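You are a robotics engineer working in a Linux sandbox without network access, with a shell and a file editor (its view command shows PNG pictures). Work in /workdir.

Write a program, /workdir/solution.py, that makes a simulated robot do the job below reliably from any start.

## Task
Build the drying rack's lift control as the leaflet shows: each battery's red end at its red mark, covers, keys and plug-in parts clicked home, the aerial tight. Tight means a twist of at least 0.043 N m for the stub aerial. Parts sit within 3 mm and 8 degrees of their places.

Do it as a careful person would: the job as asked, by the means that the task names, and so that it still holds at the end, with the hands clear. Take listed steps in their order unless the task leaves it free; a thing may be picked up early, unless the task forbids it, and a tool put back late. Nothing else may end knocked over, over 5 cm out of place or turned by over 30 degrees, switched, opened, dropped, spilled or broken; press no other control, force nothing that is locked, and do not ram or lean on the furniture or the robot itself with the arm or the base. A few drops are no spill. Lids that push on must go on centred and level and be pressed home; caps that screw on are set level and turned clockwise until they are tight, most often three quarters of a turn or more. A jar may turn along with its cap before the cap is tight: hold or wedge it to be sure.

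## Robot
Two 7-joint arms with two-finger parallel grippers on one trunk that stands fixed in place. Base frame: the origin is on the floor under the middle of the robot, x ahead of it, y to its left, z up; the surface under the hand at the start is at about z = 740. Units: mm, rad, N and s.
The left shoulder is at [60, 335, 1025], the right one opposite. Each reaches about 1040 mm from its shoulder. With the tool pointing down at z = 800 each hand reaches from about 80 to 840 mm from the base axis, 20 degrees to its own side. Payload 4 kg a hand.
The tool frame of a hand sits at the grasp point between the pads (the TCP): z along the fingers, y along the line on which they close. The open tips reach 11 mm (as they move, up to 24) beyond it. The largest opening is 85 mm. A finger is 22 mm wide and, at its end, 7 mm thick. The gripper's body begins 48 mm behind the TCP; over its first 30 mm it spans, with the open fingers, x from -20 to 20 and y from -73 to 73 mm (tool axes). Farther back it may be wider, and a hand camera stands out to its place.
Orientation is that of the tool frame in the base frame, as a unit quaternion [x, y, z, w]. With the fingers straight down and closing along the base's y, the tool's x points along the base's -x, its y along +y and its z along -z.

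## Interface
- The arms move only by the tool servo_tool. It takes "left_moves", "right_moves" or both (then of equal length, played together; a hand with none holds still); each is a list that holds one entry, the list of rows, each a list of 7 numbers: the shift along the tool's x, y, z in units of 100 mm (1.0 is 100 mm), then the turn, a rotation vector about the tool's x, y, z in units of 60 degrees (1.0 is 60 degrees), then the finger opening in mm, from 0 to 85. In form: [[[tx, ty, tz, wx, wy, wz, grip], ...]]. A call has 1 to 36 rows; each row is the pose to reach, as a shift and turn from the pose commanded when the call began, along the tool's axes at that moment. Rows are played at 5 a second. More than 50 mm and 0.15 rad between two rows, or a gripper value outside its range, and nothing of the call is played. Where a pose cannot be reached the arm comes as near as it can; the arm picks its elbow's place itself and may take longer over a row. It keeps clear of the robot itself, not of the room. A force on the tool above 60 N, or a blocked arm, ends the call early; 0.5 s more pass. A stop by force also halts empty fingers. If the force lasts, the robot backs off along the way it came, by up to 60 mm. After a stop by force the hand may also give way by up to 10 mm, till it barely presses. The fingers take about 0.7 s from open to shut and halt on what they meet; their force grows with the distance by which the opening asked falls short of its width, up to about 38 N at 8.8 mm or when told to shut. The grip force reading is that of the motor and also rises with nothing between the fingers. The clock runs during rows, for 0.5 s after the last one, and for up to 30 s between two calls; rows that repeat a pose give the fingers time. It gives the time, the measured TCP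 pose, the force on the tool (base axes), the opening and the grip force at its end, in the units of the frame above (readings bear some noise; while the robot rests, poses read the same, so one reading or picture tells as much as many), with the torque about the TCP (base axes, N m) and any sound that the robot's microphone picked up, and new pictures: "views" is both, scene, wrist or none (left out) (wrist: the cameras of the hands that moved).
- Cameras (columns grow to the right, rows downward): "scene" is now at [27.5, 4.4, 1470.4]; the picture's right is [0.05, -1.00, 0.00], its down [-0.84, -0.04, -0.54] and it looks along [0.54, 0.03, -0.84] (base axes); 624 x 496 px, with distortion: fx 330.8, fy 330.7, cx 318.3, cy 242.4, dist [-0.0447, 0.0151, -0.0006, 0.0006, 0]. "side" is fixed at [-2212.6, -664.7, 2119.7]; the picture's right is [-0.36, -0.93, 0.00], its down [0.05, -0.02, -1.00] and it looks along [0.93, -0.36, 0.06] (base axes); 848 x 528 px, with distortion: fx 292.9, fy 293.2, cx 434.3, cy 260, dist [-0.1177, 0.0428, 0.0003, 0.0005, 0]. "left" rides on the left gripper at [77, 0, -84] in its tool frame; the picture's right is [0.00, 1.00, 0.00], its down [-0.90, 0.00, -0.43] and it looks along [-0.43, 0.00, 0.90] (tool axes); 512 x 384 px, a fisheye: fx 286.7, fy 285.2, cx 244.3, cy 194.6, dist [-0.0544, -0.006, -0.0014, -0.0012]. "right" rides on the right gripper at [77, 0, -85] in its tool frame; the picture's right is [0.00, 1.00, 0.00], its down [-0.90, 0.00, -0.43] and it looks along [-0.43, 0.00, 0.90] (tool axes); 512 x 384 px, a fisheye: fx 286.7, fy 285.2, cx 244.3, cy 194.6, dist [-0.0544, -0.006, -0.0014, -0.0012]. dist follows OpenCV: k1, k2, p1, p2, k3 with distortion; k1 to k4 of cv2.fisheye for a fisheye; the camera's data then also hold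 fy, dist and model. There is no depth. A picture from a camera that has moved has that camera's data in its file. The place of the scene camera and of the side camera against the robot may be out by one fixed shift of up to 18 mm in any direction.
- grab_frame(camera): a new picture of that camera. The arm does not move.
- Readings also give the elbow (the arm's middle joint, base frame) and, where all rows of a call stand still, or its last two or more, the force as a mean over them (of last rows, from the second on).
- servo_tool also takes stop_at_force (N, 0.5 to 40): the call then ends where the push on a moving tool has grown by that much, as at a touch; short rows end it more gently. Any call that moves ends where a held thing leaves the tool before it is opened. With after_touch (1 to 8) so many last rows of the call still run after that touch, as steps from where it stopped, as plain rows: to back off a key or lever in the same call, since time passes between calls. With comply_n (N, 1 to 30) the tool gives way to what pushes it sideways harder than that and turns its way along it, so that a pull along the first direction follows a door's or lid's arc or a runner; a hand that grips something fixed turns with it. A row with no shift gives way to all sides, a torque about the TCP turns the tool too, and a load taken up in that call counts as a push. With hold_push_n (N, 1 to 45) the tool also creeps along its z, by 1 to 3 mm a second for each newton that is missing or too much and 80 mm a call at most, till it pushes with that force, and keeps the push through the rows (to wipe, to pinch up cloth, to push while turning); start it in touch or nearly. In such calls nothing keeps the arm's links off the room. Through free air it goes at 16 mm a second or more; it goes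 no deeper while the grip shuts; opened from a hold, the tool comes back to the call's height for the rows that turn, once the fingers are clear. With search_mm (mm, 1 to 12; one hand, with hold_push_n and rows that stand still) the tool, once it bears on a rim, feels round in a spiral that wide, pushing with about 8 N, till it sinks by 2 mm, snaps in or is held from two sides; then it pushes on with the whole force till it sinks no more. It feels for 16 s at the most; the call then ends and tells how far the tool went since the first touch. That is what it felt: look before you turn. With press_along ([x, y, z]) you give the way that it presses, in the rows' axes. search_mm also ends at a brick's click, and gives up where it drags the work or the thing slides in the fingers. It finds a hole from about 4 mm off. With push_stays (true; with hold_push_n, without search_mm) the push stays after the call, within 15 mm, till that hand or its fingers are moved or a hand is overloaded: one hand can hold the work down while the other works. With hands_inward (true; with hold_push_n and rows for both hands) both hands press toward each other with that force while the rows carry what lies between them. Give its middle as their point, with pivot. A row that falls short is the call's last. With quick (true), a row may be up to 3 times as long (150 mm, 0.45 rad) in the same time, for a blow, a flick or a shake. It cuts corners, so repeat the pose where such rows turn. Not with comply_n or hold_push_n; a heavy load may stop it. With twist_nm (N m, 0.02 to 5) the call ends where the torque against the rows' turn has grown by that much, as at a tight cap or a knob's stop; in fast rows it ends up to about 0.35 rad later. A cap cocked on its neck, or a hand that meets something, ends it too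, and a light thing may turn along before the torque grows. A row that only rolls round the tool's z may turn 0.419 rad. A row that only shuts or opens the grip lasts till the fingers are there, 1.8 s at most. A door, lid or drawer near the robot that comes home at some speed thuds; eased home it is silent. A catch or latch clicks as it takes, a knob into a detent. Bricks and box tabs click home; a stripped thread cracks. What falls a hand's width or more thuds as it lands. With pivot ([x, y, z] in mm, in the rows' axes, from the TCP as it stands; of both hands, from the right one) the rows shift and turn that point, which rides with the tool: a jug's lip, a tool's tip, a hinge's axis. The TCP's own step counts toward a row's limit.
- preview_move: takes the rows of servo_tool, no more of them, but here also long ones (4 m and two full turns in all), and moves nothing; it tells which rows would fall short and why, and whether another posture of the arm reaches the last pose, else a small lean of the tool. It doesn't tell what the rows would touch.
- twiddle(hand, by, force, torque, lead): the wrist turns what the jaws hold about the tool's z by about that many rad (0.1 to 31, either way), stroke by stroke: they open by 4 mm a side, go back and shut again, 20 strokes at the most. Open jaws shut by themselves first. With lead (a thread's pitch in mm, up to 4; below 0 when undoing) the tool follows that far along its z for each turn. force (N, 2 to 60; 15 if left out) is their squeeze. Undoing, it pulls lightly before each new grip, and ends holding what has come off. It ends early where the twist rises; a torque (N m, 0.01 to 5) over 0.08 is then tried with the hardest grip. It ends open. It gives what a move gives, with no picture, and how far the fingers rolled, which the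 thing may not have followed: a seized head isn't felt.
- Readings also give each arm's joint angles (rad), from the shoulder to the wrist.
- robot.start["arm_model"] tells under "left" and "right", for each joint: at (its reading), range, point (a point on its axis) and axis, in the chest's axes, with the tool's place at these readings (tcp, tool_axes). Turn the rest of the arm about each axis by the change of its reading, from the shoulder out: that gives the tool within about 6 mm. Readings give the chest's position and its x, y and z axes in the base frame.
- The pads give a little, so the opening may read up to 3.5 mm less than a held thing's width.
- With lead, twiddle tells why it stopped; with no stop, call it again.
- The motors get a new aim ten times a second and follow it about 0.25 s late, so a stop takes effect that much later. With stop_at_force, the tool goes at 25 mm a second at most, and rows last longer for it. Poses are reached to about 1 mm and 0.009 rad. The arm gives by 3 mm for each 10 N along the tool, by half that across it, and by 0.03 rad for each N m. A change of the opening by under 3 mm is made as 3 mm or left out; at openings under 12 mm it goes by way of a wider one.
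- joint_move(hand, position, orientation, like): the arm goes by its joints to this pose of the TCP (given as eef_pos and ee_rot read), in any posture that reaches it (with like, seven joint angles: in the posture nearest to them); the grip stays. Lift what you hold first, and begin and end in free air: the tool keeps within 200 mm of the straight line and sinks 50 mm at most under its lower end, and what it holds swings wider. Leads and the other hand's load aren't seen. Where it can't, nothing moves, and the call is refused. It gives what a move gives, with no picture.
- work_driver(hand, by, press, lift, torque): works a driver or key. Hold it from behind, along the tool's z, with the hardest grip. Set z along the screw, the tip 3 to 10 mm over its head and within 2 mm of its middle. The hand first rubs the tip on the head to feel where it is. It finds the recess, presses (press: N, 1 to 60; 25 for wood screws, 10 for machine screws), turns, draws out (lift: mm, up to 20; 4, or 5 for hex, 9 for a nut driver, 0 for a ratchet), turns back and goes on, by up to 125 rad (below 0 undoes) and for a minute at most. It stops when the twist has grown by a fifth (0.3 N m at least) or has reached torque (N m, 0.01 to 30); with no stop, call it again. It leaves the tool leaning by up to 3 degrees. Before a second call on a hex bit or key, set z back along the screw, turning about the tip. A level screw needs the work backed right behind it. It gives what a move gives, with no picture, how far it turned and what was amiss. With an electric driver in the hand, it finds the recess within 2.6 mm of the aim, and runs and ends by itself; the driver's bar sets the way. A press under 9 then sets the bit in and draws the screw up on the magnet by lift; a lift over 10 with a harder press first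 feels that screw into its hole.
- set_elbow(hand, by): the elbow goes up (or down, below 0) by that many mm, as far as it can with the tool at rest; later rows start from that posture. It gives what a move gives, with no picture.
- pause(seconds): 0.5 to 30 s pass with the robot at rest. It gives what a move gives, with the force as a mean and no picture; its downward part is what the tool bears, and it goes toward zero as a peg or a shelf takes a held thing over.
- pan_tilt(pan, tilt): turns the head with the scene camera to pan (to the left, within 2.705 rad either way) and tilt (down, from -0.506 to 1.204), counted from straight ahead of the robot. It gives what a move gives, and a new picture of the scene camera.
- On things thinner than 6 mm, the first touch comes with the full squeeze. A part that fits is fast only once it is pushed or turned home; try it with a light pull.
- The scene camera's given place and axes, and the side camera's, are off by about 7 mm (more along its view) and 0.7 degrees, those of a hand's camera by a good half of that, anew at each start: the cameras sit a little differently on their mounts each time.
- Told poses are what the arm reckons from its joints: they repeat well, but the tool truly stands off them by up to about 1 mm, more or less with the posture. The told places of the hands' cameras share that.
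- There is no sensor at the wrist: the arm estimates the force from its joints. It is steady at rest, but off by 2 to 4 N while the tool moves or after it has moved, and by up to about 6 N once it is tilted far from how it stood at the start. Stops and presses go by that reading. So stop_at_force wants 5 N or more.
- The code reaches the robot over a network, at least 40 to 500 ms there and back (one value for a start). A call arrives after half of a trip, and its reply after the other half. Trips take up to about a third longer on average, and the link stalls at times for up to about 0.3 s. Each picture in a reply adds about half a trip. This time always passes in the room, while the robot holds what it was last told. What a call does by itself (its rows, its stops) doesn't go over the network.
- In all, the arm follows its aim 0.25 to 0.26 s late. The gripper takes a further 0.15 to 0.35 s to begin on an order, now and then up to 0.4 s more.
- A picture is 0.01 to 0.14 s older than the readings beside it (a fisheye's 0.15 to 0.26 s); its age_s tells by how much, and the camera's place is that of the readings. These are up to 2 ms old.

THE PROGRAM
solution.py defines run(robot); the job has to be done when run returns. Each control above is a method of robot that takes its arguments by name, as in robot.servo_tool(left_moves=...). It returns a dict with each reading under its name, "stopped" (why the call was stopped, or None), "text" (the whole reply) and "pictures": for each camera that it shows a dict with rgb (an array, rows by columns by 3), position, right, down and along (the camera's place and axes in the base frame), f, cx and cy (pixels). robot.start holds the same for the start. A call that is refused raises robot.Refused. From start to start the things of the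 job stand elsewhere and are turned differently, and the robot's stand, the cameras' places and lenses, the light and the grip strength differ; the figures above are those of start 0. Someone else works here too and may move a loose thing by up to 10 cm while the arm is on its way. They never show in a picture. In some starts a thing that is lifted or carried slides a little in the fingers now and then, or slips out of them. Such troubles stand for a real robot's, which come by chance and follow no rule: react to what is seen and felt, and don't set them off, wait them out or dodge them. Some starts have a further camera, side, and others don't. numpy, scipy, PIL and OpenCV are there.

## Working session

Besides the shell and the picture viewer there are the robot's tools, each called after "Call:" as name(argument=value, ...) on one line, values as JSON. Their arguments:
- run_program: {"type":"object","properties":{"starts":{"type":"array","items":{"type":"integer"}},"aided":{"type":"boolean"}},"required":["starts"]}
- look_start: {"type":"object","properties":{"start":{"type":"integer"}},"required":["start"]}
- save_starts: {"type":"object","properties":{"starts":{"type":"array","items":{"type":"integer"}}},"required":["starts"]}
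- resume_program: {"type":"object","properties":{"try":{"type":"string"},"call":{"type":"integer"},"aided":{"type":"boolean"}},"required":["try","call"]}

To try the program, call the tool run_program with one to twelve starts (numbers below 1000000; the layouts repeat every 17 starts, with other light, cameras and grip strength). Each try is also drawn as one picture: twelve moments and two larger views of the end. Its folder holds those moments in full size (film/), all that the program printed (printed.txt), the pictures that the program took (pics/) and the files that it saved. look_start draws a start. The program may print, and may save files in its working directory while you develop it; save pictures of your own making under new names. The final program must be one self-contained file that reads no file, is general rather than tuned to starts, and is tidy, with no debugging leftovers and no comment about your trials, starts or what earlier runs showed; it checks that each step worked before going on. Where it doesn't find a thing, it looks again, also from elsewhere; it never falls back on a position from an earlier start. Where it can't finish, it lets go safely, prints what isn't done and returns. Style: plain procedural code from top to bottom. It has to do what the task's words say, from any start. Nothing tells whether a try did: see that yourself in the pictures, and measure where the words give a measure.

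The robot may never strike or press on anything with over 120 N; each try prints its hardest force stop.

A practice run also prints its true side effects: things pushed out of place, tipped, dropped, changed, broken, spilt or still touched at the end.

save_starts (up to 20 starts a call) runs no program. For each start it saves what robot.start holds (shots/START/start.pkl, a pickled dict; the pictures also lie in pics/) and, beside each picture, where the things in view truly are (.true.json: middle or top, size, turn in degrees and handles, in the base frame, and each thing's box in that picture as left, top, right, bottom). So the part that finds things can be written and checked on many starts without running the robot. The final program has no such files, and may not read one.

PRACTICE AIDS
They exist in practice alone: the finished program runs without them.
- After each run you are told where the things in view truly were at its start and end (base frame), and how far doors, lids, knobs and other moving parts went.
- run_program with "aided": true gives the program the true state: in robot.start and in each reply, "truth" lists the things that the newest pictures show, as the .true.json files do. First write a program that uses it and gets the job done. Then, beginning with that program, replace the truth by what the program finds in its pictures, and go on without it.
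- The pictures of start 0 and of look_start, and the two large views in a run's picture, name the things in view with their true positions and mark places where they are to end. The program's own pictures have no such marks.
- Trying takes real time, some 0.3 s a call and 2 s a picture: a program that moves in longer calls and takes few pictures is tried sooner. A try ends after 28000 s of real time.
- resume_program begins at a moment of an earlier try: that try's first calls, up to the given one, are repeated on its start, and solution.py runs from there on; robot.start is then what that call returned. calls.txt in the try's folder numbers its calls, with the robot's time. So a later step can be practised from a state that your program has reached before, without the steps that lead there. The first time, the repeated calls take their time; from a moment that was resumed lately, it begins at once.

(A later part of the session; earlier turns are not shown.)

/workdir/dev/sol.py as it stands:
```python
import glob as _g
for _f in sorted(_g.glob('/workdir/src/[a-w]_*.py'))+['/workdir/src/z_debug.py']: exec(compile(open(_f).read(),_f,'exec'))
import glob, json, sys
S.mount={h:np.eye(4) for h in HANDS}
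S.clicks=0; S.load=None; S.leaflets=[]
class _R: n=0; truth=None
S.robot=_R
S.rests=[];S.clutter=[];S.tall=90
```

```bash
cd /workdir; cat src/f_room.py src/g_find.py
```

```text
# ---------------------------------------------------------------- the table

def spread_out(view, images, points):
    """The images' values at a grid of points, and where the view shows them."""
    uv, eye = project(view, np.eye(4), points), camera(view)[:3, 3]
    seen = in_picture(view, uv)
    seen[seen] = ~hidden(view.screens, eye, points[seen])
    return np.array([sample(image, uv, cv2.INTER_LINEAR) for image in images]), seen


def largest(mask):
    n, labels, stats, _ = cv2.connectedComponentsWithStats(mask.astype(np.uint8), connectivity=4)
    return labels == 1 + np.argmax(stats[1:, cv2.CC_STAT_AREA]) if n > 1 else mask


def lattice(T, xs, ys, z=0.0):
    return apply(T, np.stack([*np.meshgrid(xs, ys), np.full((len(ys), len(xs)), z)], -1))


def find_desk(views):
    """Finds the table's front edge and ends, and how deep it is up to the leaflets."""
    points = lattice(frame(UP * S.table), np.arange(0, 1100, 4), np.arange(-800, 800, 4))
    top, known = np.zeros((2, *points.shape[:2]), bool)
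    for view in views:
        (bare,), seen = spread_out(view, [view.odds["table"]], points)
        top, known = top | (seen & (bare > 0.7)), known | seen
    top = largest(cv2.morphologyEx(np.uint8(top), cv2.MORPH_OPEN, np.ones((3, 3))))
    rim = points[top & (cv2.dilate((known & ~top).astype(np.uint8), np.ones((3, 3))) > 0)]
    best = (0, 0, 0)
    for yaw in range(-180, 1):
        front = np.percentile(points[top] @ turn("z", yaw)[:, 1], 0.3)
        best = max(best, ((np.abs(rim @ turn("z", yaw)[:, 1] - front) < 10).sum(), yaw, front))
    S.desk = flat(0, 0, S.table, best[1]) @ frame((0, best[2], 0))
    x, y, _ = apply(inv(S.desk), points[top]).T
    S.ends = np.percentile(x, [0.3, 99.7])
    S.foot = np.percentile([y[np.abs(x - at) < 6].max(initial=0) for at in np.arange(*S.ends, 10)], 40)
    S.wall = S.foot + 120
    S.leaflets = backdrop([(-1500, 1500)])


def backdrop(spans):
    """The wall, and the leaflets that lean on it over these spans of the table."""
    leaning = S.desk @ frame((0, S.foot - 4, 0), turn("x", -22))
    return (placed([box(0, S.wall + 140, 4000, 300, -500, 1500)], S.desk)
            + placed([box((a + b) / 2, 75, b - a, 150, 0, 330) for a, b in spans], leaning))


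def vantage(point, distance, dislike, hands=HANDS):
    """The hand and the pose from which to look at the point; dislike(ray, roll) rates each way."""
    sight, found = turn("y", -14)[:, 2], []
    leans = [(0, 0, 0)] + [turn("z", a)[:, 0] * b for a in range(0, 360, 45) for b in (12, 24, 38)]
    for yaw, lean in product(range(0, 360, 30), leans):
        axes = tool_axes(yaw, lean)
        T = frame(point - axes @ (EYE + sight * distance), axes)
        found += [(worry(ease(hand, T)) + dislike(axes @ sight, posture(hand, T).roll) + 2 * (hand != S.hand), hand, T)
                  for hand in hands]
    balls, blocks = hand_balls(85), obstacles()
    for cost, hand, T in sorted(found, key=lambda way: way[0]):
        if cost < 40 and min(gap(balls, T, blocks), height(balls, T)) > 15:
            return hand, T
    return None, None


def look_from(hand, T):
    use(hand)
    travel(hand, T, grip=85)
    return snap(hand)


def tour():
    """Pictures from above, all along the table; the wrist's roll changes from one to the next."""
    stations = [(x, S.foot * (0.42, 0.68)[k % 2], 0) for k, x in enumerate(np.arange(S.ends[0] + 70, S.ends[1], 125))]
    stations = apply(S.desk, np.array([(S.ends[0] + 40, S.foot * 0.85, 0)] + stations))
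    views = []
    for hand in sorted(HANDS, key=lambda hand: hand != S.hand):
        for point, wish in zip(stations, cycle((250, 110))):
            _, T = vantage(point, 270, lambda ray, roll: between(ray, -UP) ** 2 / 25 + abs(roll - wish) / 8, [hand])
            if T is not None and SIDE[hand] * T[1, 3] > -130:
                views.append(look_from(hand, T))
    return views


def draw_back():
    """Draws both hands toward the chest.  Returns pictures from before and after."""
    views = [make_view(hand, S.reply["pictures"][hand], S.tool[hand], opening(hand)) for hand in HANDS]
    for hand in HANDS:
        start = S.aim[hand]
        move(hand, frame((410, SIDE[hand] * 150, S.table + 260), start[:3, :3]), grip=85, rest=2)
        views.append(snap(hand))
    return views



# ---------------------------------------------------------------- finding the parts

CELL = 2.0


def align(views):
    """Rough camera mounts: those with which the pictures agree best about what lies on the table."""
    points = lattice(S.desk, np.arange(S.ends[0] + 10, S.ends[1] - 10, 4), np.arange(10, S.foot - 20, 4), 9)
    x, spread = np.zeros(12), np.array([4, 4, 4, 0.4, 0.4, 0.4] * 2)
    seen = np.array([cv2.erode(np.uint8(spread_out(view, [], points)[1]), np.ones((7, 7)))
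                     & (norm(points - camera(view)[:3, 3], axis=2) < 350) for view in views])

    def misses(x, images):
        S.mount = {hand: nudge(d) for hand, d in zip(HANDS, (x * spread).reshape(2, 6))}
        values = np.array([sample(image, project(view, np.eye(4), points)) for view, image in zip(views, images)])
        return np.r_[(values - (values * seen).sum(0) / np.maximum(seen.sum(0), 1))[seen > 0], x]

    for blur in (8, 8, 5, 5, 3, 3, 2):
        images = [cv2.GaussianBlur(view.odds["table"], (0, 0), blur) for view in views]
        miss = misses(x, images)
        J = np.array([(misses(x + dx, images) - miss) / 0.2 for dx in 0.2 * np.eye(12)]).T
        x -= np.linalg.lstsq(J, miss, rcond=None)[0]
    misses(x, images)


def calibrate(views, things):
    """Exact camera mounts from the edges of things that lie flat, and of the fingers."""
    before = dict(S.mount)
    pairs = [(view, k) for k, item in enumerate(things) for view in views_of(views, item.T)]
    fingers = [(SimpleNamespace(**{**vars(view), "screens": []}), finger_faces(view.opening), view.tool) for view in views]

    def scene(x, more):
        S.mount = {hand: before[hand] @ nudge(d) for hand, d in zip(HANDS, x[:12].reshape(2, 6))}
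        frames = [flat(*item.T[:2, 3] + [dx, dy], S.table, yaw) @ frame(axes=item.T[:3, :3])
                  for item, (dx, dy, yaw) in zip(things, x[12:].reshape(-1, 3))]
        return [(view, things[k].model, frames[k]) for view, k in pairs] + more

    spread = [6, 6, 6, 1, 1, 1] * 2 + [4, 4, 4] * len(things)
    x, _ = adjust(lambda x: scene(x, []), spread, (6, 5, 4, 3, 2))
    x, _ = adjust(lambda x: scene(x, fingers), spread, (5, 4, 3, 2), x)
    scene(x, fingers)


def views_of(views, T):
    """The nearest of the views that show the place."""
    views = [view for view in views if in_picture(view, project(view, T, np.zeros(3)))]
    away = [norm(camera(view)[:3, 3] - T[:3, 3]) for view in views]
    return [view for view, d in zip(views, away) if d < min(away) + 110]


def grown(mask, cells):
    return cv2.dilate(np.uint8(mask), cv2.getStructuringElement(cv2.MORPH_ELLIPSE, (2 * round(cells) + 1,) * 2)) > 0


def paint(pieces, eye, radius, cell):
    """Masks by colour of the pieces, as the eye sees them against the plane z = 0, and of a ring around them."""
    half = int((radius + 8) / cell)
    image = np.zeros((2 * half + 1,) * 2, np.uint8)
    for p in sorted(pieces, key=lambda p: p.V[:, 2].max() + 0.01 * (not p.solid)):
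        if p.colour and (p.solid or p.N[0] @ (eye - p.V[0]) > 0):
            xy = eye[:2] + (p.V[:, :2] - eye[:2]) * eye[2] / (eye[2] - p.V[:, 2:])
            hull = cv2.convexHull(np.int32(16 * (xy / cell + half)))
            cv2.fillConvexPoly(image, hull, list(COLOURS).index(p.colour), shift=4)
    masks = {colour: image == k for k, colour in enumerate(COLOURS) if k and (image == k).any()}
    return {**masks, "ring": grown(image, 6 / cell) & ~grown(image, 2 / cell)}


def with_ring(maps, item):
    """Adds how well each place would do for the ring: best is the table, worst the thing's own colour."""
    return {**maps, "ring": 0.3 * maps["table"] + 0.7 * (1 - maps[item.pieces[0].colour])}


def blend(means, masks):
    """One score from 0 to 1, out of how well each mask was met."""
    weights = {colour: masks[colour].sum() ** 0.5 for colour in means if colour != "ring"}
    body = sum(w * np.log(np.maximum(means[colour], 0) + 0.03) for colour, w in weights.items())
    return np.exp(body / sum(weights.values())) * means["ring"] ** 2


def plan_view(views, points):
    """The colours' odds at the points, most of all from the views that look straight down on them."""
    total, weights = 0, 1e-6
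    for view in views:
        values, seen = spread_out(view, view.odds.values(), points)
        weight = seen * np.maximum(unit(camera(view)[:3, 3] - points)[..., 2], 0) ** 10
        total, weights = total + values * weight, weights + weight
    return dict(zip(COLOURS, np.float32(total / weights)))


def likeness(views, item, T):
    """How well the views show the thing's colours at this frame, from 0 to 1."""
    base = frame(apply(T, PARTS[item.kind].centre))
    pieces = placed(item.pieces, inv(base) @ T)
    radius = 1.2 * max(norm(p.V, axis=1).max() for p in pieces)
    sums, counts = {}, {}
    for view in views:
        masks = paint(pieces, camera(view)[:3, 3] - base[:3, 3], radius, 1.0)
        steps = np.arange(len(masks["ring"])) - len(masks["ring"]) // 2
        values, seen = spread_out(view, view.odds.values(), lattice(base, steps, steps))
        maps = with_ring(dict(zip(COLOURS, values)), item)
        for colour, mask in masks.items():
            if (mask & seen).any():
                sums[colour] = sums.get(colour, 0) + maps[colour][mask & seen].sum()
                counts[colour] = counts.get(colour, 0) + (mask & seen).sum()
    if "ring" not in sums or len(sums) < 2:
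        return 0.0
    return blend({colour: sums[colour] / counts[colour] for colour in sums}, counts)


def resting(kind, axes):
    """The frame of a part that lies on z = 0 with these axes, over the origin."""
    p = PARTS[kind]
    return frame(-axes @ p.centre * [1, 1, 0] - UP * min((piece.V @ axes[2]).min() for piece in p.pieces), axes)


def matches(item, maps, points):
    """For each way that the thing can lie, the places where its look from above fits the maps best."""
    found, maps = [], with_ring(maps, item)
    for axes in PARTS[item.kind].lies:
        T = resting(item.kind, axes)
        radius = max(norm(p.V[:, :2], axis=1).max() for p in placed(item.pieces, T))
        best, turned = np.zeros((2, *points.shape[:2]))
        ways = max(len(PARTS[item.kind].seats), 1) if axes[2, 2] == 1 else 1
        for yaw in range(0, 360 // ways, 15 if radius < 50 else 6):
            masks = paint(placed(item.pieces, flat(0, 0, 0, yaw) @ T), UP * 1e5, radius, CELL)
            score = blend({c: cv2.filter2D(maps[c], -1, np.float32(m / m.sum())) for c, m in masks.items()}, masks)
            best, turned = np.maximum(best, score), np.where(score > best, yaw, turned)
        for _ in range(3):
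            k = np.unravel_index(best.argmax(), best.shape)
            found.append((best[k], flat(*points[k][:2], S.table, turned[k] + heading(S.desk[:, 0])) @ T))
            best[norm(points - points[k], axis=2) < radius + 4] = 0
    return [T for score, T in found if score > max(0.15, 0.6 * max(score for score, _ in found))]


def settle(views, item, T, perched=False):
    """Fits the thing near T, at the same height and tilt unless it is perched.  Returns a score and its frame."""
    views = views_of(views, T)
    if not views:
        return 0.0, T
    if perched:
        T, share = fit(views, item.model, T, [4, 4, 5, 6, 6, 6], (10, 8, 6, 4, 3, 2, 2))
    else:
        T, share = fit(views, item.model, T, [4, 4, 0.05, 0.02, 0.02, 6])
    return share * likeness(views, item, T), T


def perch(views, item, score, T, guesses=()):
    """Tries whether the thing leans or lies on something, rather than flat as at T."""
    fits, centre = [(score, T)], apply(T, PARTS[item.kind].centre)
    leans = [s * 11 * axis for s in (-1, 1) for axis in T[:3, :3].T if abs(axis[2]) < 0.5]
    guesses = [*guesses] + [frame((*centre[:2], S.table + 3)) @ resting(item.kind, tilted(lean) @ T[:3, :3])
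                            for lean in [(0, 0, 0)] + (leans if score < 0.5 else [])]
    for guess in guesses:
        better, found = settle(views, item, guess, True)
        if better > 1.15 * score and apply(found, PARTS[item.kind].centre)[2] > centre[2] + 1.5:
            fits.append((better, found))
    return max(fits, key=lambda found: found[0])


def footprint(item, points, margin):
    corners = np.vstack([p.V for p in placed(item.pieces, item.T)])
    hull = cv2.convexHull(np.int32(np.round(apply(inv(S.desk), corners - points[0, 0] + S.desk[:3, 3])[:, :2] / CELL)))
    return grown(cv2.fillConvexPoly(np.zeros(points.shape[:2], np.uint8), hull, 1), margin / CELL)


def runs(row):
    """Where each stretch of true values begins and ends."""
    return np.flatnonzero(np.diff(np.r_[0, row, 0])).reshape(-1, 2)


def find_leaflets(views):
    """Finds over which spans of the table the leaflets stand."""
    xs, sheet = np.arange(*S.ends, 2), S.desk @ frame((0, S.foot, 0), turn("x", 67))
    covered = plan_view(views, lattice(sheet, xs, np.arange(16, 48, 4)))["table"].mean(0) < 0.4
    covered = cv2.morphologyEx(np.uint8(covered)[None], cv2.MORPH_OPEN, np.ones((1, 61)))[0]
    S.leaflets = backdrop([(xs[a] - 2, xs[b - 1] + 2) for a, b in runs(covered)])


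def map_clutter(maps, points):
    """Boxes over all else: low ones for the beige rests and what peeps from under a part, the others with their tops at z = 0."""
    x, y, _ = apply(inv(S.desk), points).transpose(2, 0, 1)
    inside = (x > S.ends[0] + 12) & (x < S.ends[1] - 12) & (y > 12) & (sum(maps.values()) > 0.3)
    rests = inside & (maps["beige"] > np.maximum(maps["table"], 0.5)) & (y < S.foot + 40)
    other = inside & (maps["table"] < 0.5) & ~grown(rests, 1) & (y < S.foot - 12)
    near = np.any([footprint(item, points, 16) for item in S.things], 0)

    def boxes(mask, cells, low, high):
        mask = cv2.morphologyEx(np.uint8(mask), cv2.MORPH_OPEN, np.ones((cells, cells)))
        return placed([box((x[0, a] + x[0, b - 1]) / 2, at, CELL * (b - a), 2 * CELL, low, high)
                       for row, at in zip(mask[::2], y[::2, 0]) for a, b in runs(row)], S.desk)

    S.rests, S.clutter = boxes(rests, 2, 0, 7.5) + boxes(other & near, 3, 0, 10), boxes(other & ~near, 3, -100, 0)


def locate(views, kinds):
    """Finds the shell and these loose parts, the large ones first, and maps all else that is in the way."""
    points = lattice(S.desk, np.arange(S.ends[0] - 20, S.ends[1], CELL), np.arange(-10, S.wall, CELL), 10)
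    views = [SimpleNamespace(**{**vars(view), "screens": view.screens + S.leaflets}) for view in views]
    maps = plan_view(views, points)
    S.things = []
    for item in [S.shell] + [thing(kind) for kind in sorted(kinds, key=lambda kind: -PARTS[kind].size.prod())]:
        found = [settle(views, item, T) for T in matches(item, maps, points)] or [(0, np.eye(4))]
        doubts = [1 if item is S.shell else 1 + (norm(T[:3, 3] - S.shell.T[:3, 3]) / 600) ** 4 for _, T in found]
        (score, T), doubt = max(zip(found, doubts), key=lambda pair: pair[0][0] / pair[1])
        if 0 < score < 0.7 and item is not S.shell:
            score, T = perch(views, item, score, T)
        log("  locate", item.kind, "%.2f" % score, d6(T))  #D
        if score / doubt > 0.12:
            item.T = T
            S.things.append(item)
            taken = footprint(item, points, 4)
            for colour in maps:
                maps[colour][taken] = 0.8 * (colour == "table")
        elif item is S.shell:
            raise Trouble("the shell is not to be seen")
    map_clutter(maps, points)


def feel_table():
    """Touches a bare spot of the table near the shell with the finger tips, for its exact height."""
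    blocks, balls = obstacles(), hand_balls(0)
    ways = [(strain(hand, T) + worry(gap(balls, T, blocks) - 10) + cost + (hand != S.hand), hand, T)
            for spot, cost in bare_spots(S.shell, blocks, 12) for hand in HANDS
            for T in (frame(spot + UP * tip(0), tool_axes(yaw)) for yaw in range(0, 360, 45))]
    _, hand, T = min(ways, key=lambda way: way[0])
    use(hand)
    travel(hand, raised(T, 14), grip=0)
    S.table += lower(hand, raised(T, -25), 10, step=1.5) - 25
    log("table", hand, S.table)  #D
    move(hand, raised(T, HOVER), step=12)


def first_look():
    """Finds the table, calibrates the cameras on the large parts and then finds all the parts."""
    first = draw_back()
    find_desk(first)
    views = tour()
    align(views)
    locate(views, ("plate", "cover"))
    if LOG: pickle.dump(dict(first=pack(first), views=pack(views), truths=[S.robot.start.get("truth") or []] + S.robot.truths, reply={k: v for k, v in S.reply.items() if k != "pictures"}), open("survey.pkl", "wb"))  #D
    feel_table()
    calibrate(views, S.things)
    find_desk(first + views)
    find_leaflets(views)
    locate(views, S.todo)


def dimple(views, T):
    """How much darker the middle of a key's lower face looks than its rim; undecided if no view shows that face."""
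    steps = np.arange(-6, 6.1, 1.5)
    ring = np.maximum(*np.abs(np.meshgrid(steps, steps)))
    total, weights = 0.12 * 0.02, 0.02
    for view in views:
        (light,), seen = spread_out(view, [np.log(view.image.sum(2) + 10)], lattice(T, steps, steps))
        weight = seen.all() * max(unit(T[:3, 3] - camera(view)[:3, 3]) @ T[:3, 2], 0) ** 3
        total, weights = total + weight * (np.median(light[ring == 4.5]) - light[ring < 2].mean()), weights + weight
    return total / weights


def socket_down(views, item):
    """A key's frame, or that frame turned over, whichever has the socket in its lower face."""
    over = item.T @ frame(UP * PARTS[item.kind].size[2], turn("x", 180))
    log("  dimple", item.kind, "%.2f %.2f" % (dimple(views, item.T), dimple(views, over)))  #D
    return max(item.T, over, key=lambda T: dimple(views, T))


def inspect(item):
    """Looks at the thing from two sides, close by, and fits it anew."""
    along = item.T[:3, 2 if abs(item.T[2, 2]) < 0.7 else 0]
    slant = along * [1, 1, 0] * (1.1 if item.kind in SOCKETED and not upright(item) else 0.5)
    views = []
    for wish in (slant - UP, -slant - UP):
        hand, T = vantage(centre_of(item), 145 + PARTS[item.kind].size.max() / 4, lambda ray, roll: between(ray, wish) / 2.5)
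        if hand:
            views.append(look_from(hand, T))
            views[-1].screens += S.leaflets
    score, T = perch(views, item, *refit(views, item, on_bare_table(item.kind, item.T)), [item.T])
    show("inspect", views, item, T, score)  #D
    if score < 0.08:
        raise Trouble("the %s is not where it was" % item.kind)
    item.T = T
    if item.kind in SOCKETED:
        item.T = socket_down(views, item)


def refit(views, item, T):
    """Fits the thing at T, or a little beside it if that is clearly better."""
    first = settle(views, item, T)
    others = [settle(views, item, frame(step * S.desk[:3, k]) @ T) for step in (-3.5, 3.5) for k in (0, 1)]
    best = max(others, key=lambda found: found[0])
    return best if best[0] > 1.2 * first[0] else first


def relocate(views, item, limit):
    """Fits the thing anew just before it is touched; it may be off by so much.  A flat view only confirms it."""
    score, T = refit(views, item, item.T)
    show("relocate", views, item, T, score)  #D
    steep = between(camera(views[-1])[:3, 3] - centre_of(item), UP) < 55
    if score < 0.08 or norm(apply(T, PARTS[item.kind].centre) - centre_of(item)) > limit + 3 * (not steep):
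        raise Trouble("the %s is not where it was" % item.kind)
    item.T = T if steep else item.T
```

```bash
cd /workdir; cat src/h_job.py src/z_debug.py
```

```text
# ---------------------------------------------------------------- handling

def lower(hand, goal, force, step=2.0):
    """Lowers the tool toward the goal until it meets that force.  Returns how far above the goal it is."""
    stopped = move(hand, goal, step=step, stop_at_force=force)["stopped"]
    short = S.tool[hand][2, 3] - goal[2, 3]
    if stopped:
        S.aim[hand] = raised(goal, short)
    elif short > 2:
        move(hand, raised(goal, short))
    return short


def let_go(hand, spare, lift):
    S.load = None
    move(hand, S.aim[hand], grip=opening(hand) + spare, rest=3)
    move(hand, raised(S.aim[hand], lift), step=12, rest=2)


def pick(item, way):
    """Looks at the thing from above its grasp, takes it and lifts it."""
    hand, before = way.hand, item.T
    use(hand)
    travel(hand, raised(way.grasp, HOVER), grip=way.wide)
    view = snap(hand)
    relocate([view], item, 4)
    goal = item.T @ inv(before) @ way.grasp
    move(hand, raised(goal, 22), step=15)
    if lower(hand, goal, 12, step=4) > 2.5:
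        raise Trouble("the fingers met something at the %s" % item.kind)
    move(hand, S.aim[hand], grip=0, rest=5)
    if abs(opening(hand) - way.width) > 2.5:
        let_go(hand, way.wide - opening(hand), HOVER)
        raise Trouble("the fingers missed the %s" % item.kind)
    S.load, S.held = item, frame((inv(S.tool[hand]) @ goal)[:3, 3] * [1, 0, 1]) @ inv(goal) @ item.T
    if way.final:
        view_load(hand)
    move(hand, raised(S.aim[hand], 30), step=10)


def view_load(hand):
    """Sees how the load sits between the pads.  Returns the view, and how far that is from what was thought."""
    view, item, found = snap(hand), S.load, []
    for shift, spin in ((0, 0), (-3, 0), (3, 0), (-6, 0), (6, 0), (0, -8), (0, 8)):
        start = view.tool @ S.held @ frame(PARTS[item.kind].centre)
        start = frame(start[:3, 3] + shift * view.tool[:3, 0], tilted(spin * view.tool[:3, 1]) @ start[:3, :3])
        found.append(fit([view], item.model, start @ frame(-PARTS[item.kind].centre), [1, .3, .03, .5, 1, .5],
                         (6, 4, 3, 2), view.tool[:3, :3]))
    best = max(found, key=lambda fitted: fitted[1])
    T, share = best if best[1] > 1.3 * found[0][1] else found[0]
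    log("  slide", [round(float(s), 2) for _, s in found])  #D
    show("hold", [view], item, T, share, view.tool @ S.held)  #D
    change, S.held = inv(view.tool @ S.held) @ T, inv(view.tool) @ T
    view.screens += placed(item.pieces, T)
    return view, norm(apply(change, PARTS[item.kind].centre) - PARTS[item.kind].centre) + norm(rotvec(change[:3, :3])) / 4


def sight(hand, seat):
    """Brings the load over its seat and sees just where the two are; a large load first looks past itself."""
    kind, views = S.load.kind, []
    for aside in (1, 0) if PARTS[kind].size.max() > 60 else (0,):
        over = frame(UP * (PARTS[kind].entry + 22) + aside * (15 * UP - 75 * S.desk[:3, 1]))
        travel(hand, over @ S.shell.T @ seat @ inv(S.held))
        view, slide = view_load(hand)
        if slide > 2.2:
            raise Trouble("the %s slid in the fingers" % kind)
        views.append(view)
    relocate(views, S.shell, 8)


def lay_down(hand, target):
    """Lowers the load at the target until it is borne, and lets it go."""
    item, goal = S.load, target @ inv(S.held)
    travel(hand, raised(goal, 30))
    move(hand, raised(goal, 12), step=10)
    lower(hand, raised(goal, -4), 8, step=1.5)
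    item.T = frame((*(S.tool[hand] @ S.held)[:2, 3], target[2, 3]), target[:3, :3])
    let_go(hand, 10, HOVER + 10)


def engage(hand, seat):
    """Sets the held part on its seat; where it meets a rim it tries the likeliest spot next."""
    entry = PARTS[S.load.kind].entry
    grid = np.stack(np.meshgrid(*[np.arange(-3, 3.1, 0.25)] * 2), -1)
    belief, S.clicks = np.exp(-norm(grid, axis=2) / 0.6), 0
    for hop in range(16):
        if hop % 4 == 0:
            sight(hand, seat)
        goal = S.shell.T @ seat @ inv(S.held)
        aim = frame((*grid[np.unravel_index(cv2.GaussianBlur(belief, (0, 0), 2).argmax(), belief.shape)], 0)) @ goal
        move(hand, raised(aim, entry + 3), step=6)
        lag = inv(S.tool[hand]) @ S.aim[hand]
        log("  lag", d6(lag))  #D
        lower(hand, raised(aim, -8) @ nudge(0.7 * np.r_[lag[:3, 3], rotvec(lag[:3, :3])]), 8, step=1.5)
        miss = S.tool[hand][:3, 3] - goal[:3, 3]
        log("  engage", S.load.kind, aim[:2, 3] - goal[:2, 3], miss, S.clicks)  #D
        if miss[2] < entry - 2 or S.clicks:
            return
        belief *= 1 - 0.85 * np.exp(-(norm(grid - miss[:2], axis=2) / 0.7) ** 4)
        move(hand, raised(S.aim[hand], 3))
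    raise Trouble("the %s does not go in" % S.load.kind)


def press(hand, force):
    lower(hand, raised(S.aim[hand], -10 - force), force)


def follow(hand, item, seat):
    """Sees how the work has shifted the shell, and with it the part on its seat."""
    view = snap(hand)
    view.screens += placed(item.pieces, S.shell.T @ seat)
    score, T = refit([view], S.shell, S.shell.T)
    show("follow", [view], S.shell, T, score)  #D
    S.shell.T = T if score > 0.1 else S.shell.T
    item.T = S.shell.T @ seat


def press_home(hand, item, width):
    """Presses on the part with the finger tips.  Returns whether it clicked, or a loose fit is down."""
    balls, axes, centre = hand_balls(width), S.aim[hand][:3, :3], centre_of(item)
    tips = balls[:, :3] @ axes.T - UP * balls[:, 3:]
    top = np.r_[centre[:2], apply(item.T, PARTS[item.kind].body)[:, 2].max()]
    goal = frame(top - tips[tips[:, 2] < tips[:, 2].min() + 0.5].mean(0), axes)
    move(hand, raised(goal, 12), grip=width, step=8, rest=2)
    for preload, force in ((0, 25), (0, 38), (5, 40)):
        if preload:
            move(hand, raised(S.aim[hand], -preload), step=2, rest=1)
        press(hand, force)
        above = S.tool[hand][2, 3] - goal[2, 3]
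        log("  thumb", item.kind, force, S.tool[hand][:3, 3] - goal[:3, 3], S.clicks)  #D
        home = S.clicks or (item.kind in ("battery", "board") and -3 < above < 1.5)
        if home or above < -3:
            break
    move(hand, raised(goal, 35), step=12)
    return home


def sweep(hand, place):
    """The tool's yaws over the place, from which and to which it is free to roll clockwise."""
    blocks = obstacles(S.load, S.shell)
    yaws = np.arange(290, 69, -10) - posture(hand, frame(place, tool_axes(0))).roll
    room = np.array([min(gap(hand_balls(30), T, blocks), 2 * ease(hand, T) + 6)
                     for T in (frame(place, tool_axes(yaw)) for yaw in yaws)])
    a, b = max(runs(room >= min(10, np.sort(room)[-6])), key=np.ptp)
    log("  sweep", a, b, room.round().astype(int))  #D
    return yaws[a], yaws[min(b - 1, a + 18)]


def screw(hand, item, seat, first, last):
    """Turns the aerial down in strokes between the two yaws.  Returns whether the twist rose twice in a row."""
    reach = S.tool[hand][2, 3] - S.shell.T[2, 3] - seat[2, 3] - 1.5
    stopped, rolled = False, 0.0
    while rolled < 50:
        by, torque = (0.5, 0.075) if stopped else (np.radians(first - last), 0.05)
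        why = take(S.robot.twiddle(hand=hand, by=float(by), force=20, torque=torque, lead=1.5))["stopped"] or ""
        S.load, S.aim[hand], S.grip[hand] = None, S.tool[hand], 30.0
        if (stopped and "twist" in why) or "nothing" in why:
            return "twist" in why
        stopped, rolled = "twist" in why, rolled + by
        follow(hand, item, seat)
        start = frame(item.T[:3, 3] + UP * reach, tool_axes(first))
        play(hand, glide(S.aim[hand], start, roll=winding(hand, start)) + [start] * 2)
        raise_elbow(hand)
    return False


def insert(item, way):
    """Sets the held part on its seat and drives it home.  Returns whether it is home."""
    hand, kind, seats = way.hand, item.kind, free_seats(item.kind)
    seat = min(seats, key=lambda seat: norm(S.shell.T @ seat - way.target))
    if kind == "aerial":
        first, last = sweep(hand, way.release[:3, 3])
        seat = seat @ flat(0, 0, 0, first - yaw_and_lean(S.shell.T @ seat @ inv(S.held))[0])
    engage(hand, seat)
    if kind == "aerial":
        home = screw(hand, item, seat, first, last)
    else:
        if not S.clicks:
            press(hand, 20)
        log("  press", kind, S.tool[hand][:3, 3] - (S.shell.T @ seat @ inv(S.held))[:3, 3], S.clicks)  #D
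        home = S.clicks
    let_go(hand, 4.5, 40)
    if not home and kind != "aerial":
        follow(hand, item, seat)
        home = press_home(hand, item, max(way.width - 13, 0))
    item.T = S.shell.T @ seat
    if home:
        S.shell.pieces = S.shell.pieces + placed(item.pieces, seat)
        S.shell.model = model(S.shell.pieces, 2.5)
        S.things.remove(item)
        S.taken.append((kind, seat[1, 3]))
    return home


def bring_home(kind):
    """Takes a part of this kind to its seat, by way of the table if it has to be turned or gripped anew."""
    item = next((item for item in S.things if item.kind == kind), None)
    if item is None:
        raise Trouble("the %s is not to be seen" % kind)
    for _ in range(6):
        inspect(item)
        way = plan(item)
        say(kind, way.hand, way.final, round(way.cost, 1), d6(way.grasp)[:3], "lean %.0f" % norm(yaw_and_lean(way.grasp)[1]), "call", S.robot.n)  #D
        pick(item, way)
        if not way.final:
            lay_down(way.hand, way.target)
        elif insert(item, way):
            return
    raise Trouble("the %s does not go home" % kind)


def back_off():
    """Lifts the working hand clear and puts its load back where it came from."""
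    hand = S.hand
    move(hand, raised(S.aim[hand], np.clip(S.table + 130 - S.aim[hand][2, 3], 0, 70)), step=15)
    if S.load:
        lay_down(hand, S.load.T)
    unwind(hand)


def build_in(kind):
    """Builds one part in; after a mishap it looks over the whole table again and tries once more."""
    for attempt in range(8):
        try:
            if attempt:
                back_off()
                locate(tour(), S.todo)
            return bring_home(kind)
        except Trouble as trouble:
            print("Trying again, as %s." % trouble)
            log("TROUBLE", trouble)  #D
    raise Trouble("the %s could not be built in" % kind)


def run(robot):
    begin(robot)
    try:
        first_look()
        while S.todo:
            mark_step()  #D
            build_in(S.todo[0])
            S.todo.pop(0)
        print("The lift control is built.")
    except (Trouble, robot.Refused) as trouble:
        print("Stopped, as %s.  Not built in: %s." % (trouble, ", ".join(S.todo)))
    try:
        back_off()
        park(S.hand)
    except (Trouble, robot.Refused) as trouble:
        print("The hands are not clear, as %s." % trouble)

# ---- development only
import pickle, time
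np.set_printoptions(precision=2, suppress=True, linewidth=170)
LOG = open("log.txt", "a") if __name__ != "sol" else None
def log(*a):
    if LOG: print(*a, file=LOG, flush=True)
    else: print(*a)
def say(*a):
    print(*a)
    if LOG: log(*a)
def d6(T): return np.r_[T[:3, 3], rotvec(T[:3, :3])]
def overlay(view, items, centre, wmm=80, W=400, H=400, gamma=.65):
    C = camera(view); c = np.array(centre, float); a = c - C[:3, 3]; d = norm(a); a /= d
    r = unit(C[:3, 0] - a * (C[:3, 0] @ a)); dn = np.cross(a, r)
    u, w = np.meshgrid((np.arange(W) - W / 2) * wmm / W, (np.arange(H) - H / 2) * wmm / W)
    im = sample(view.picture["rgb"][..., ::-1].copy(), project(view, np.eye(4), c + u[..., None] * r + w[..., None] * dn))
    im = (255 * (im / 255.) ** gamma).astype(np.uint8)
    for k, (m, T) in enumerate(items):
        P = apply(T, m.P[outline(view, m, T)[0]]) - C[:3, 3]
        for x, y in np.stack([P @ r, P @ dn], 1) * (d / (P @ a))[:, None] * W / wmm + [W / 2, H / 2]:
            if abs(x) < 1e4 and abs(y) < 1e4: cv2.circle(im, (int(x * 16), int(y * 16)), 14, [(0, 255, 255), (255, 0, 255), (255, 255, 0)][k % 3], -1, cv2.LINE_AA, 4)
    return im
def grid(ims, n):
    ims = list(ims)
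    while len(ims) % n: ims.append(ims[0] * 0)
    return np.vstack([np.hstack(ims[i:i + n]) for i in range(0, len(ims), n)])
def keep(name, view, **more):
    pickle.dump(dict(pic=view.picture, hand=view.hand, tool=view.tool, grip=view.opening, mount=S.mount[view.hand], **more), open(name + ".pkl", "wb"))
def loadv(f, hand=None):
    d = pickle.load(open(f, "rb"))
    v = make_view(d.get("hand", hand), d["pic"], d["tool"] if "tool" in d else frame(*d["pose"]), d["grip"]); v.d = d; v.name = f
    return v
def odd_lines(r):
    return [l[:150] for l in r["text"].split("\n") if not l.startswith(("clock", "left_", "right_", "chest", "head pan", "left joints allow", "right joints allow", "hardest", "stops so far"))]
def state(hand, tag=""):
    r = S.reply
    say(tag, S.tool[hand][:3, 3], "off", S.tool[hand][:3, 3] - S.aim[hand][:3, 3], "F", r[hand + "_contact_force"], "M", r[hand + "_moment"], "g", opening(hand), r[hand + "_finger_force"], [l[:12] if l.startswith("stopped") else l for l in odd_lines(r)])
class Spy:
    def __init__(self, robot): self.robot = robot; self.start = robot.start; self.Refused = robot.Refused; self.n = 0; self.truths = []; self.truth = None
    def __getattr__(self, name):
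        def call(**k):
            r = getattr(self.robot, name)(**k); self.n += 1
            if r.get("truth"): self.truth = r["truth"]; self.truths.append(r["truth"])
            h = "left" if "left_moves" in k else "right" if "right_moves" in k else k.get("hand")
            brief = {a: b for a, b in k.items() if not a.endswith("_moves") and a != "views"}
            if h and h + "_eef_pos" in r:
                log("  #%d" % self.n, name[:5], h[0], len(k[h + "_moves"][0]) if name == "servo_tool" else "", brief or "", r[h + "_eef_pos"], "F", r[h + "_contact_force"], "g", r[h + "_grip_width"], "el", [round(x) for x in r[h + "_elbow"]], "q", np.round(r[h + "_joint angles"], 1), *odd_lines(r))
            else: log("  #%d" % self.n, name, brief)
            return r
        return call
TRUE_KIND = {"control back shell": "shell", "battery": "battery", "circuit board": "board", "radio module": "radio", "buzzer": "buzzer", "control face plate": "plate",
             "battery cover": "cover", "dimmer wheel": "wheel", "stub aerial": "aerial", **{c + " key cap": c for c in KEY_X}}
def true_frame(t):
    kind = TRUE_KIND[t["name"]]; c = np.array(t["centre"], float)
    if kind == "battery": return frame(c, turn("z", t["yaw"]) @ turn("y", 90))
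    R = turn("z", t["yaw"]) @ turn("y", t["tilt"] if t["tilt"] > 45 else 0)
    h = PARTS[kind].high[2]
    return frame(c - R[:, 2] * h / 2, R)

def from_truth(truth):
    S.table = 740.; S.things = []; S.fixtures = []; S.taken = []; S.hand = None; S.held = None; seen = set()
    for t in truth:
        key = (t["name"], tuple(t["centre"]))
        if key in seen: continue
        seen.add(key)
        if t["name"] in TRUE_KIND:
            it = thing(TRUE_KIND[t["name"]], true_frame(t)); S.things.append(it)
            if it.kind == "shell": S.shell = it
        elif t["name"] == "control leaflet":
            F = flat(*t["centre"][:2], 740, t["yaw"]); S.desk = F @ frame((0, -63 - 290, 0)); S.wall = 290 + 126; S.ends = (-260, 600)
            S.fixtures += placed([box(0, 47, 2000, 106, 0, 330)], F @ frame((0, -63, 0), turn("x", -23))) + placed([box(0, 205, 3000, 300, -500, 1500)], F)
        elif "leaflet" not in t["name"]:
            S.fixtures += placed([box(0, 0, *t["size"][:2], -t["size"][2] / 2, t["size"][2] / 2)], flat(*t["centre"], t["yaw"]))
    for it in S.things:
        if it.kind != "battery" and it.T[2, 2] > .99 and abs(it.T[2, 3] - 740) < 1.5: it.T[2, 3] = 740

def dump(name="state"):
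    d = {k: v for k, v in vars(S).items() if k != "robot"}
    d["reply"] = {k: v for k, v in d["reply"].items() if k != "pictures"}
    pickle.dump(d, open(name + ".pkl", "wb"))
def restore(f):
    vars(S).update(pickle.load(open(f, "rb")))

def pack(views): return [dict(hand=v.hand, picture=v.picture, tool=v.tool, opening=v.opening) for v in views]
def unpack(L): return [make_view(**d) for d in L]

def true_error(item, T):
    L = [t for t in (S.robot.truth or []) if TRUE_KIND.get(t["name"]) == item.kind]
    if not L: return ""
    p = PARTS[item.kind]; c = apply(T, (p.low + p.high) / 2); t = min(L, key=lambda t: norm(c - t["centre"]))
    return "ERR %s tilt %s" % (np.round(c - t["centre"], 1), t["tilt"])
def show(tag, views, item, T, score, before=None):
    before = item.T if before is None else before; c = PARTS[item.kind].centre
    R = views[0].tool[:3, :3] if tag == "hold" else np.eye(3)
    log(" ", tag, item.kind, "%.2f" % score, "shift", (apply(T, c) - apply(before, c)) @ R, "turn", rotvec(T[:3, :3] @ before[:3, :3].T) @ R, "z %.1f" % (T[2, 3] - S.table), true_error(item, T))
    if not views or not LOG: return
    name = "%03d_%s_%s" % (S.robot.n, tag, item.kind)
    cv2.imwrite(name + ".jpg", grid([overlay(v, [(item.model, T)], apply(T, c), max(70, PARTS[item.kind].size.max() * 1.3), 400, 320) for v in views], len(views)))
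    pickle.dump(dict(views=pack(views), screens=[v.screens for v in views], kind=item.kind, T=T, before=before, mount=S.mount, tint=S.tint, table=S.table, truth=S.robot.truth, todo=S.todo, taken=S.taken), open(name + ".pkl", "wb"))
def mark_step():
    log("STEP", S.todo[0], S.robot.n); dump("state%02d" % (len(ORDER) - len(S.todo)))
_run = run
def run(robot):
    t0 = time.process_time()
    try: _run(Spy(robot))
    finally: dump(); say("calls", S.robot.n, "clock", S.reply["clock"], "cpu %.0f" % (time.process_time() - t0))
```

```bash
cd /workdir/dev; export OMP_NUM_THREADS=1 OPENBLAS_NUM_THREADS=1; cat t18.py; (timeout 500 python3 t18.py 0 18 19 3 21 5 23 24 > /tmp/a.txt 2>&1 & timeout 500 python3 t18.py 25 26 27 28 12 30 31 32 33 > /tmp/b.txt 2>&1; wait); cut -c1-220 /tmp/a.txt | tail -40; cut -c1-220 /tmp/b.txt | tail -40
```

```text
from sol import *
class R: n=0; truth=None
for s in map(int,sys.argv[1:]):
    restore('st%d.pkl'%s); S.robot=R; S.load=None; S.hand='right'; out=[]; S.taken=[]
    for kind in ORDER:
        L=[t for t in S.things if t.kind==kind]
        if not L: out.append(kind+' MISSING'); continue
        item=L[0]; o=[]; t0=time.time()
        for k in range(4):
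            way=None
            try: way=plan(item)
            except Trouble: pass
            if not way: o.append('NONE'); break
            o.append('%s%.0f/%.0f'%(way.hand[0],way.cost,norm(yaw_and_lean(way.grasp)[1]))); S.hand=way.hand; o[-1]+='' if S.tall==90 else 'T%d'%S.tall
            if way.final: break
            item.T=way.target
        if kind=='aerial' and way:
            S.load=item; log_=log; log=lambda *a:0; import sol; sol.log=log; a,b=sweep(way.hand,way.release[:3,3]); S.load=None; o.append('sw%d'%(a-b))
        out.append(kind[:3]+' '+','.join(o)+(' %.0fs'%(time.time()-t0) if time.time()-t0>2 else ''))
        seat=inv(S.shell.T)@way.target if way else free_seats(kind)[0]
        S.things.remove(item); seat=min(free_seats(kind),key=lambda q:norm(q-seat)); S.taken.append((kind,seat[1,3])); S.shell.pieces=S.shell.pieces+placed(item.pieces,seat)
    print(s,s%17,' | '.join(out),flush=True)
0 0 bat l3/0 | bat l14/10 | boa l9/0 | buz l3/0 | rad r10/20 | cov r11/10 | pla r7/0 | aer r3/9,r11/44,l3/0,sw150 | whe r3/0 | gre l31/35,l4/0 | yel r12/35,r4/0 | red r6/14,r11/35,r6/0 | blu r11/35,r4/0
18 1 bat l5/0 | bat l11/10 | boa l9/0 | buz l2/0 | rad l8/20 | cov r9/0 | pla r7/0 | aer l5/9,r17/44,l3/0,sw180 | whe l2/0 | gre l20/35,l4/0 | yel r4/0,r12/35,r4/0 | red r3/0,l19/35,l6/0 | blu r13/14,l20/35,l5/0
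19 2 bat l3/0 | bat l10/0 | boa r10/0 | buz l5/0 | rad l10/0 | cov r8/0 | pla r7/0 | aer r4/9,r16/44,r2/0,sw180 | whe r2/0 | gre l5/0,r31/35,r4/0 | yel r3/0,r15/45,r4/0 | red r15/27,r15/45,r6/0 | blu r4/0,r21/35,r4/0
3 3 bat l8/1 | bat l6/0 | boa NONE | buzzer MISSING | rad l9/20 | cov r9/0 | pla r7/0 | aer r4/9,r16/44,l3/0,sw179 | whe l4/0 | gre r6/0,r19/35,l5/0 | yel r4/0,r16/35,r5/0 | red r17/35,r6/0 | blu l7/14,l14/45,r5/0
21 4 bat l9/8 | bat l17/12 | boa l9/5 | buz l3/0 | rad l9/0 | cov r15/20 | pla r7/0 | aer r4/9,r12/44,r3/0,sw180 | whe r2/0 | gre r4/0,r12/45,r4/0 | yel r4/0,r12/35,r4/0 | red r15/35,r6/0 | blu r11/35,r4/0
5 5 bat l3/0 | bat l14/2 | boa l9/4 | buz r3/0 | rad l10/0 | cov r8/0 | pla r7/0 | aer r3/9,r20/44,r2/0,sw180 | whe r2/0 | gre r14/45,r4/0 | yel r23/35,r4/0 | red r14/45,r6/0 | blu r3/0,r13/35,r4/0
23 6 bat l3/0 | bat l12/2 | boa l22/7 | buz l2/0 | rad l9/0 | cov l9/10 | pla l7/0 | aer r5/9,r11/44,l3/0,sw180 | whe l3/0 | gre r12/35,r5/0 | yel r4/0,r10/35,r4/0 | red r4/0,r10/35,r6/0 | blu r3/0,r10/35,r5/0
24 7 bat l3/0 | bat l14/11 | boa NONE | buz l2/0 | rad l9/0 | cov l10/10 | pla r10/0 | aer r4/9,r13/44,l3/0,sw180 | whe l2/0 | gre l3/0,l13/45,l4/0 | yel l14/45,l4/0 | red r15/35,l7/0 | blu r18/35,l5/0
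25 8 bat l6/8 | bat l14/5 | boa r10/5 | buz l5/0 | radio MISSING | cov r10/10 | pla r7/0 | aer l25/54,l2/0,sw180 | whe r5/10 | gre r4/0,r11/35,r4/0 | yel l29/45,r5/0 | red r17/35,r6/0 | blu r14/35,r4/0
26 9 bat l9/2 | bat l14/2 | boa l9/6 | buz l3/0 | rad l10/0 | cov l12/20 | pla l8/10 | aer r19/44,l3/0,sw179 | whe l7/20 | gre r12/35,l5/0 | yel l6/14,l13/35,l4/0 | red l4/0,l15/35,l6/0 | blu r7/0,l14/35,l4/0
27 10 bat l3/0 | bat l14/8 | boa l15/10 | buz l2/0 | rad l9/0 | cov l9/10 | pla l7/0 | aer r5/9,r11/44,l3/0,sw150 | whe l8/20 | gre l3/0,l21/35,l4/0 | yel l14/35,l4/0 | red l9/27,r11/35,l7/0 | blu r12/35,l5/0
28 11 bat l3/0 | bat l27/32,r11/0 | boa NONE | buz r2/0 | rad r8/20 | cov r7/0 | pla r7/0 | aer r15/44,r2/0,sw180 | whe r2/0 | gre l16/46,r5/0 | yel r5/14,r15/45,r4/0 | red r16/35,r6/0 | blu r28/35,r4/0
12 12 bat l3/0 | bat l19/20 | boa l13/7 | buz l5/10 | rad l10/0 | cov r12/20 | pla r10/20 | aer l21/44,l2/0,sw180 | whe r6/10 | gre r3/0,r10/35,l5/0 | yel r12/35,r7/10 | red l29/45,l6/0 | blu r5/0,r10/35,r7/10
30 13 bat l3/0 | bat l18/20 | boa l9/5 | buz l2/0 | rad l8/1 | cov l8/10 | pla l7/0 | aer l34/44,l2/0,sw180 | whe l3/0 | gre r7/14,r11/35,l5/0 | yel l3/0,l20/35,l4/0 | red r5/0,r13/35,l7/0 | blu r11/37T45,r18/35,l5/0
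31 14 bat l3/0 | bat l14/4 | boa l23/10T15 | buz l4/10 | radio MISSING | cov r11/10 | pla r7/0 | aer r3/9,r12/44,r3/0,sw180 | whe r2/0 | gre r3/0,r12/35,r4/0 | yel r4/0,r12/35,r4/0 | red r12/35,r6/0 | blu l4/0,r15/45,r4/
32 15 bat l10/12 | bat l41/27,l11/10 | boa l9/1 | buz l2/0 | rad l9/0 | cov r10/10 | pla r8/0 | aer r4/9,r11/44,l3/0,sw180 | whe r7/10 | gre r4/0,r10/35,l5/0 | yel r5/0,r16/35,l5/0 | red r5/0,r15/35,l7/0 | blu l29/35,l4/
33 16 bat l3/0 | bat l14/1 | boa l9/0 | buz l2/0 | rad l10/10 | cov r12/10 | pla r7/0 | aer r4/9,r12/44,l3/0,sw180 | whe r4/0 | gre r12/35,l5/0 | yel r12/35,r5/0 | red l4/0,r13/35,l7/0 | blu r12/35,r5/0
```

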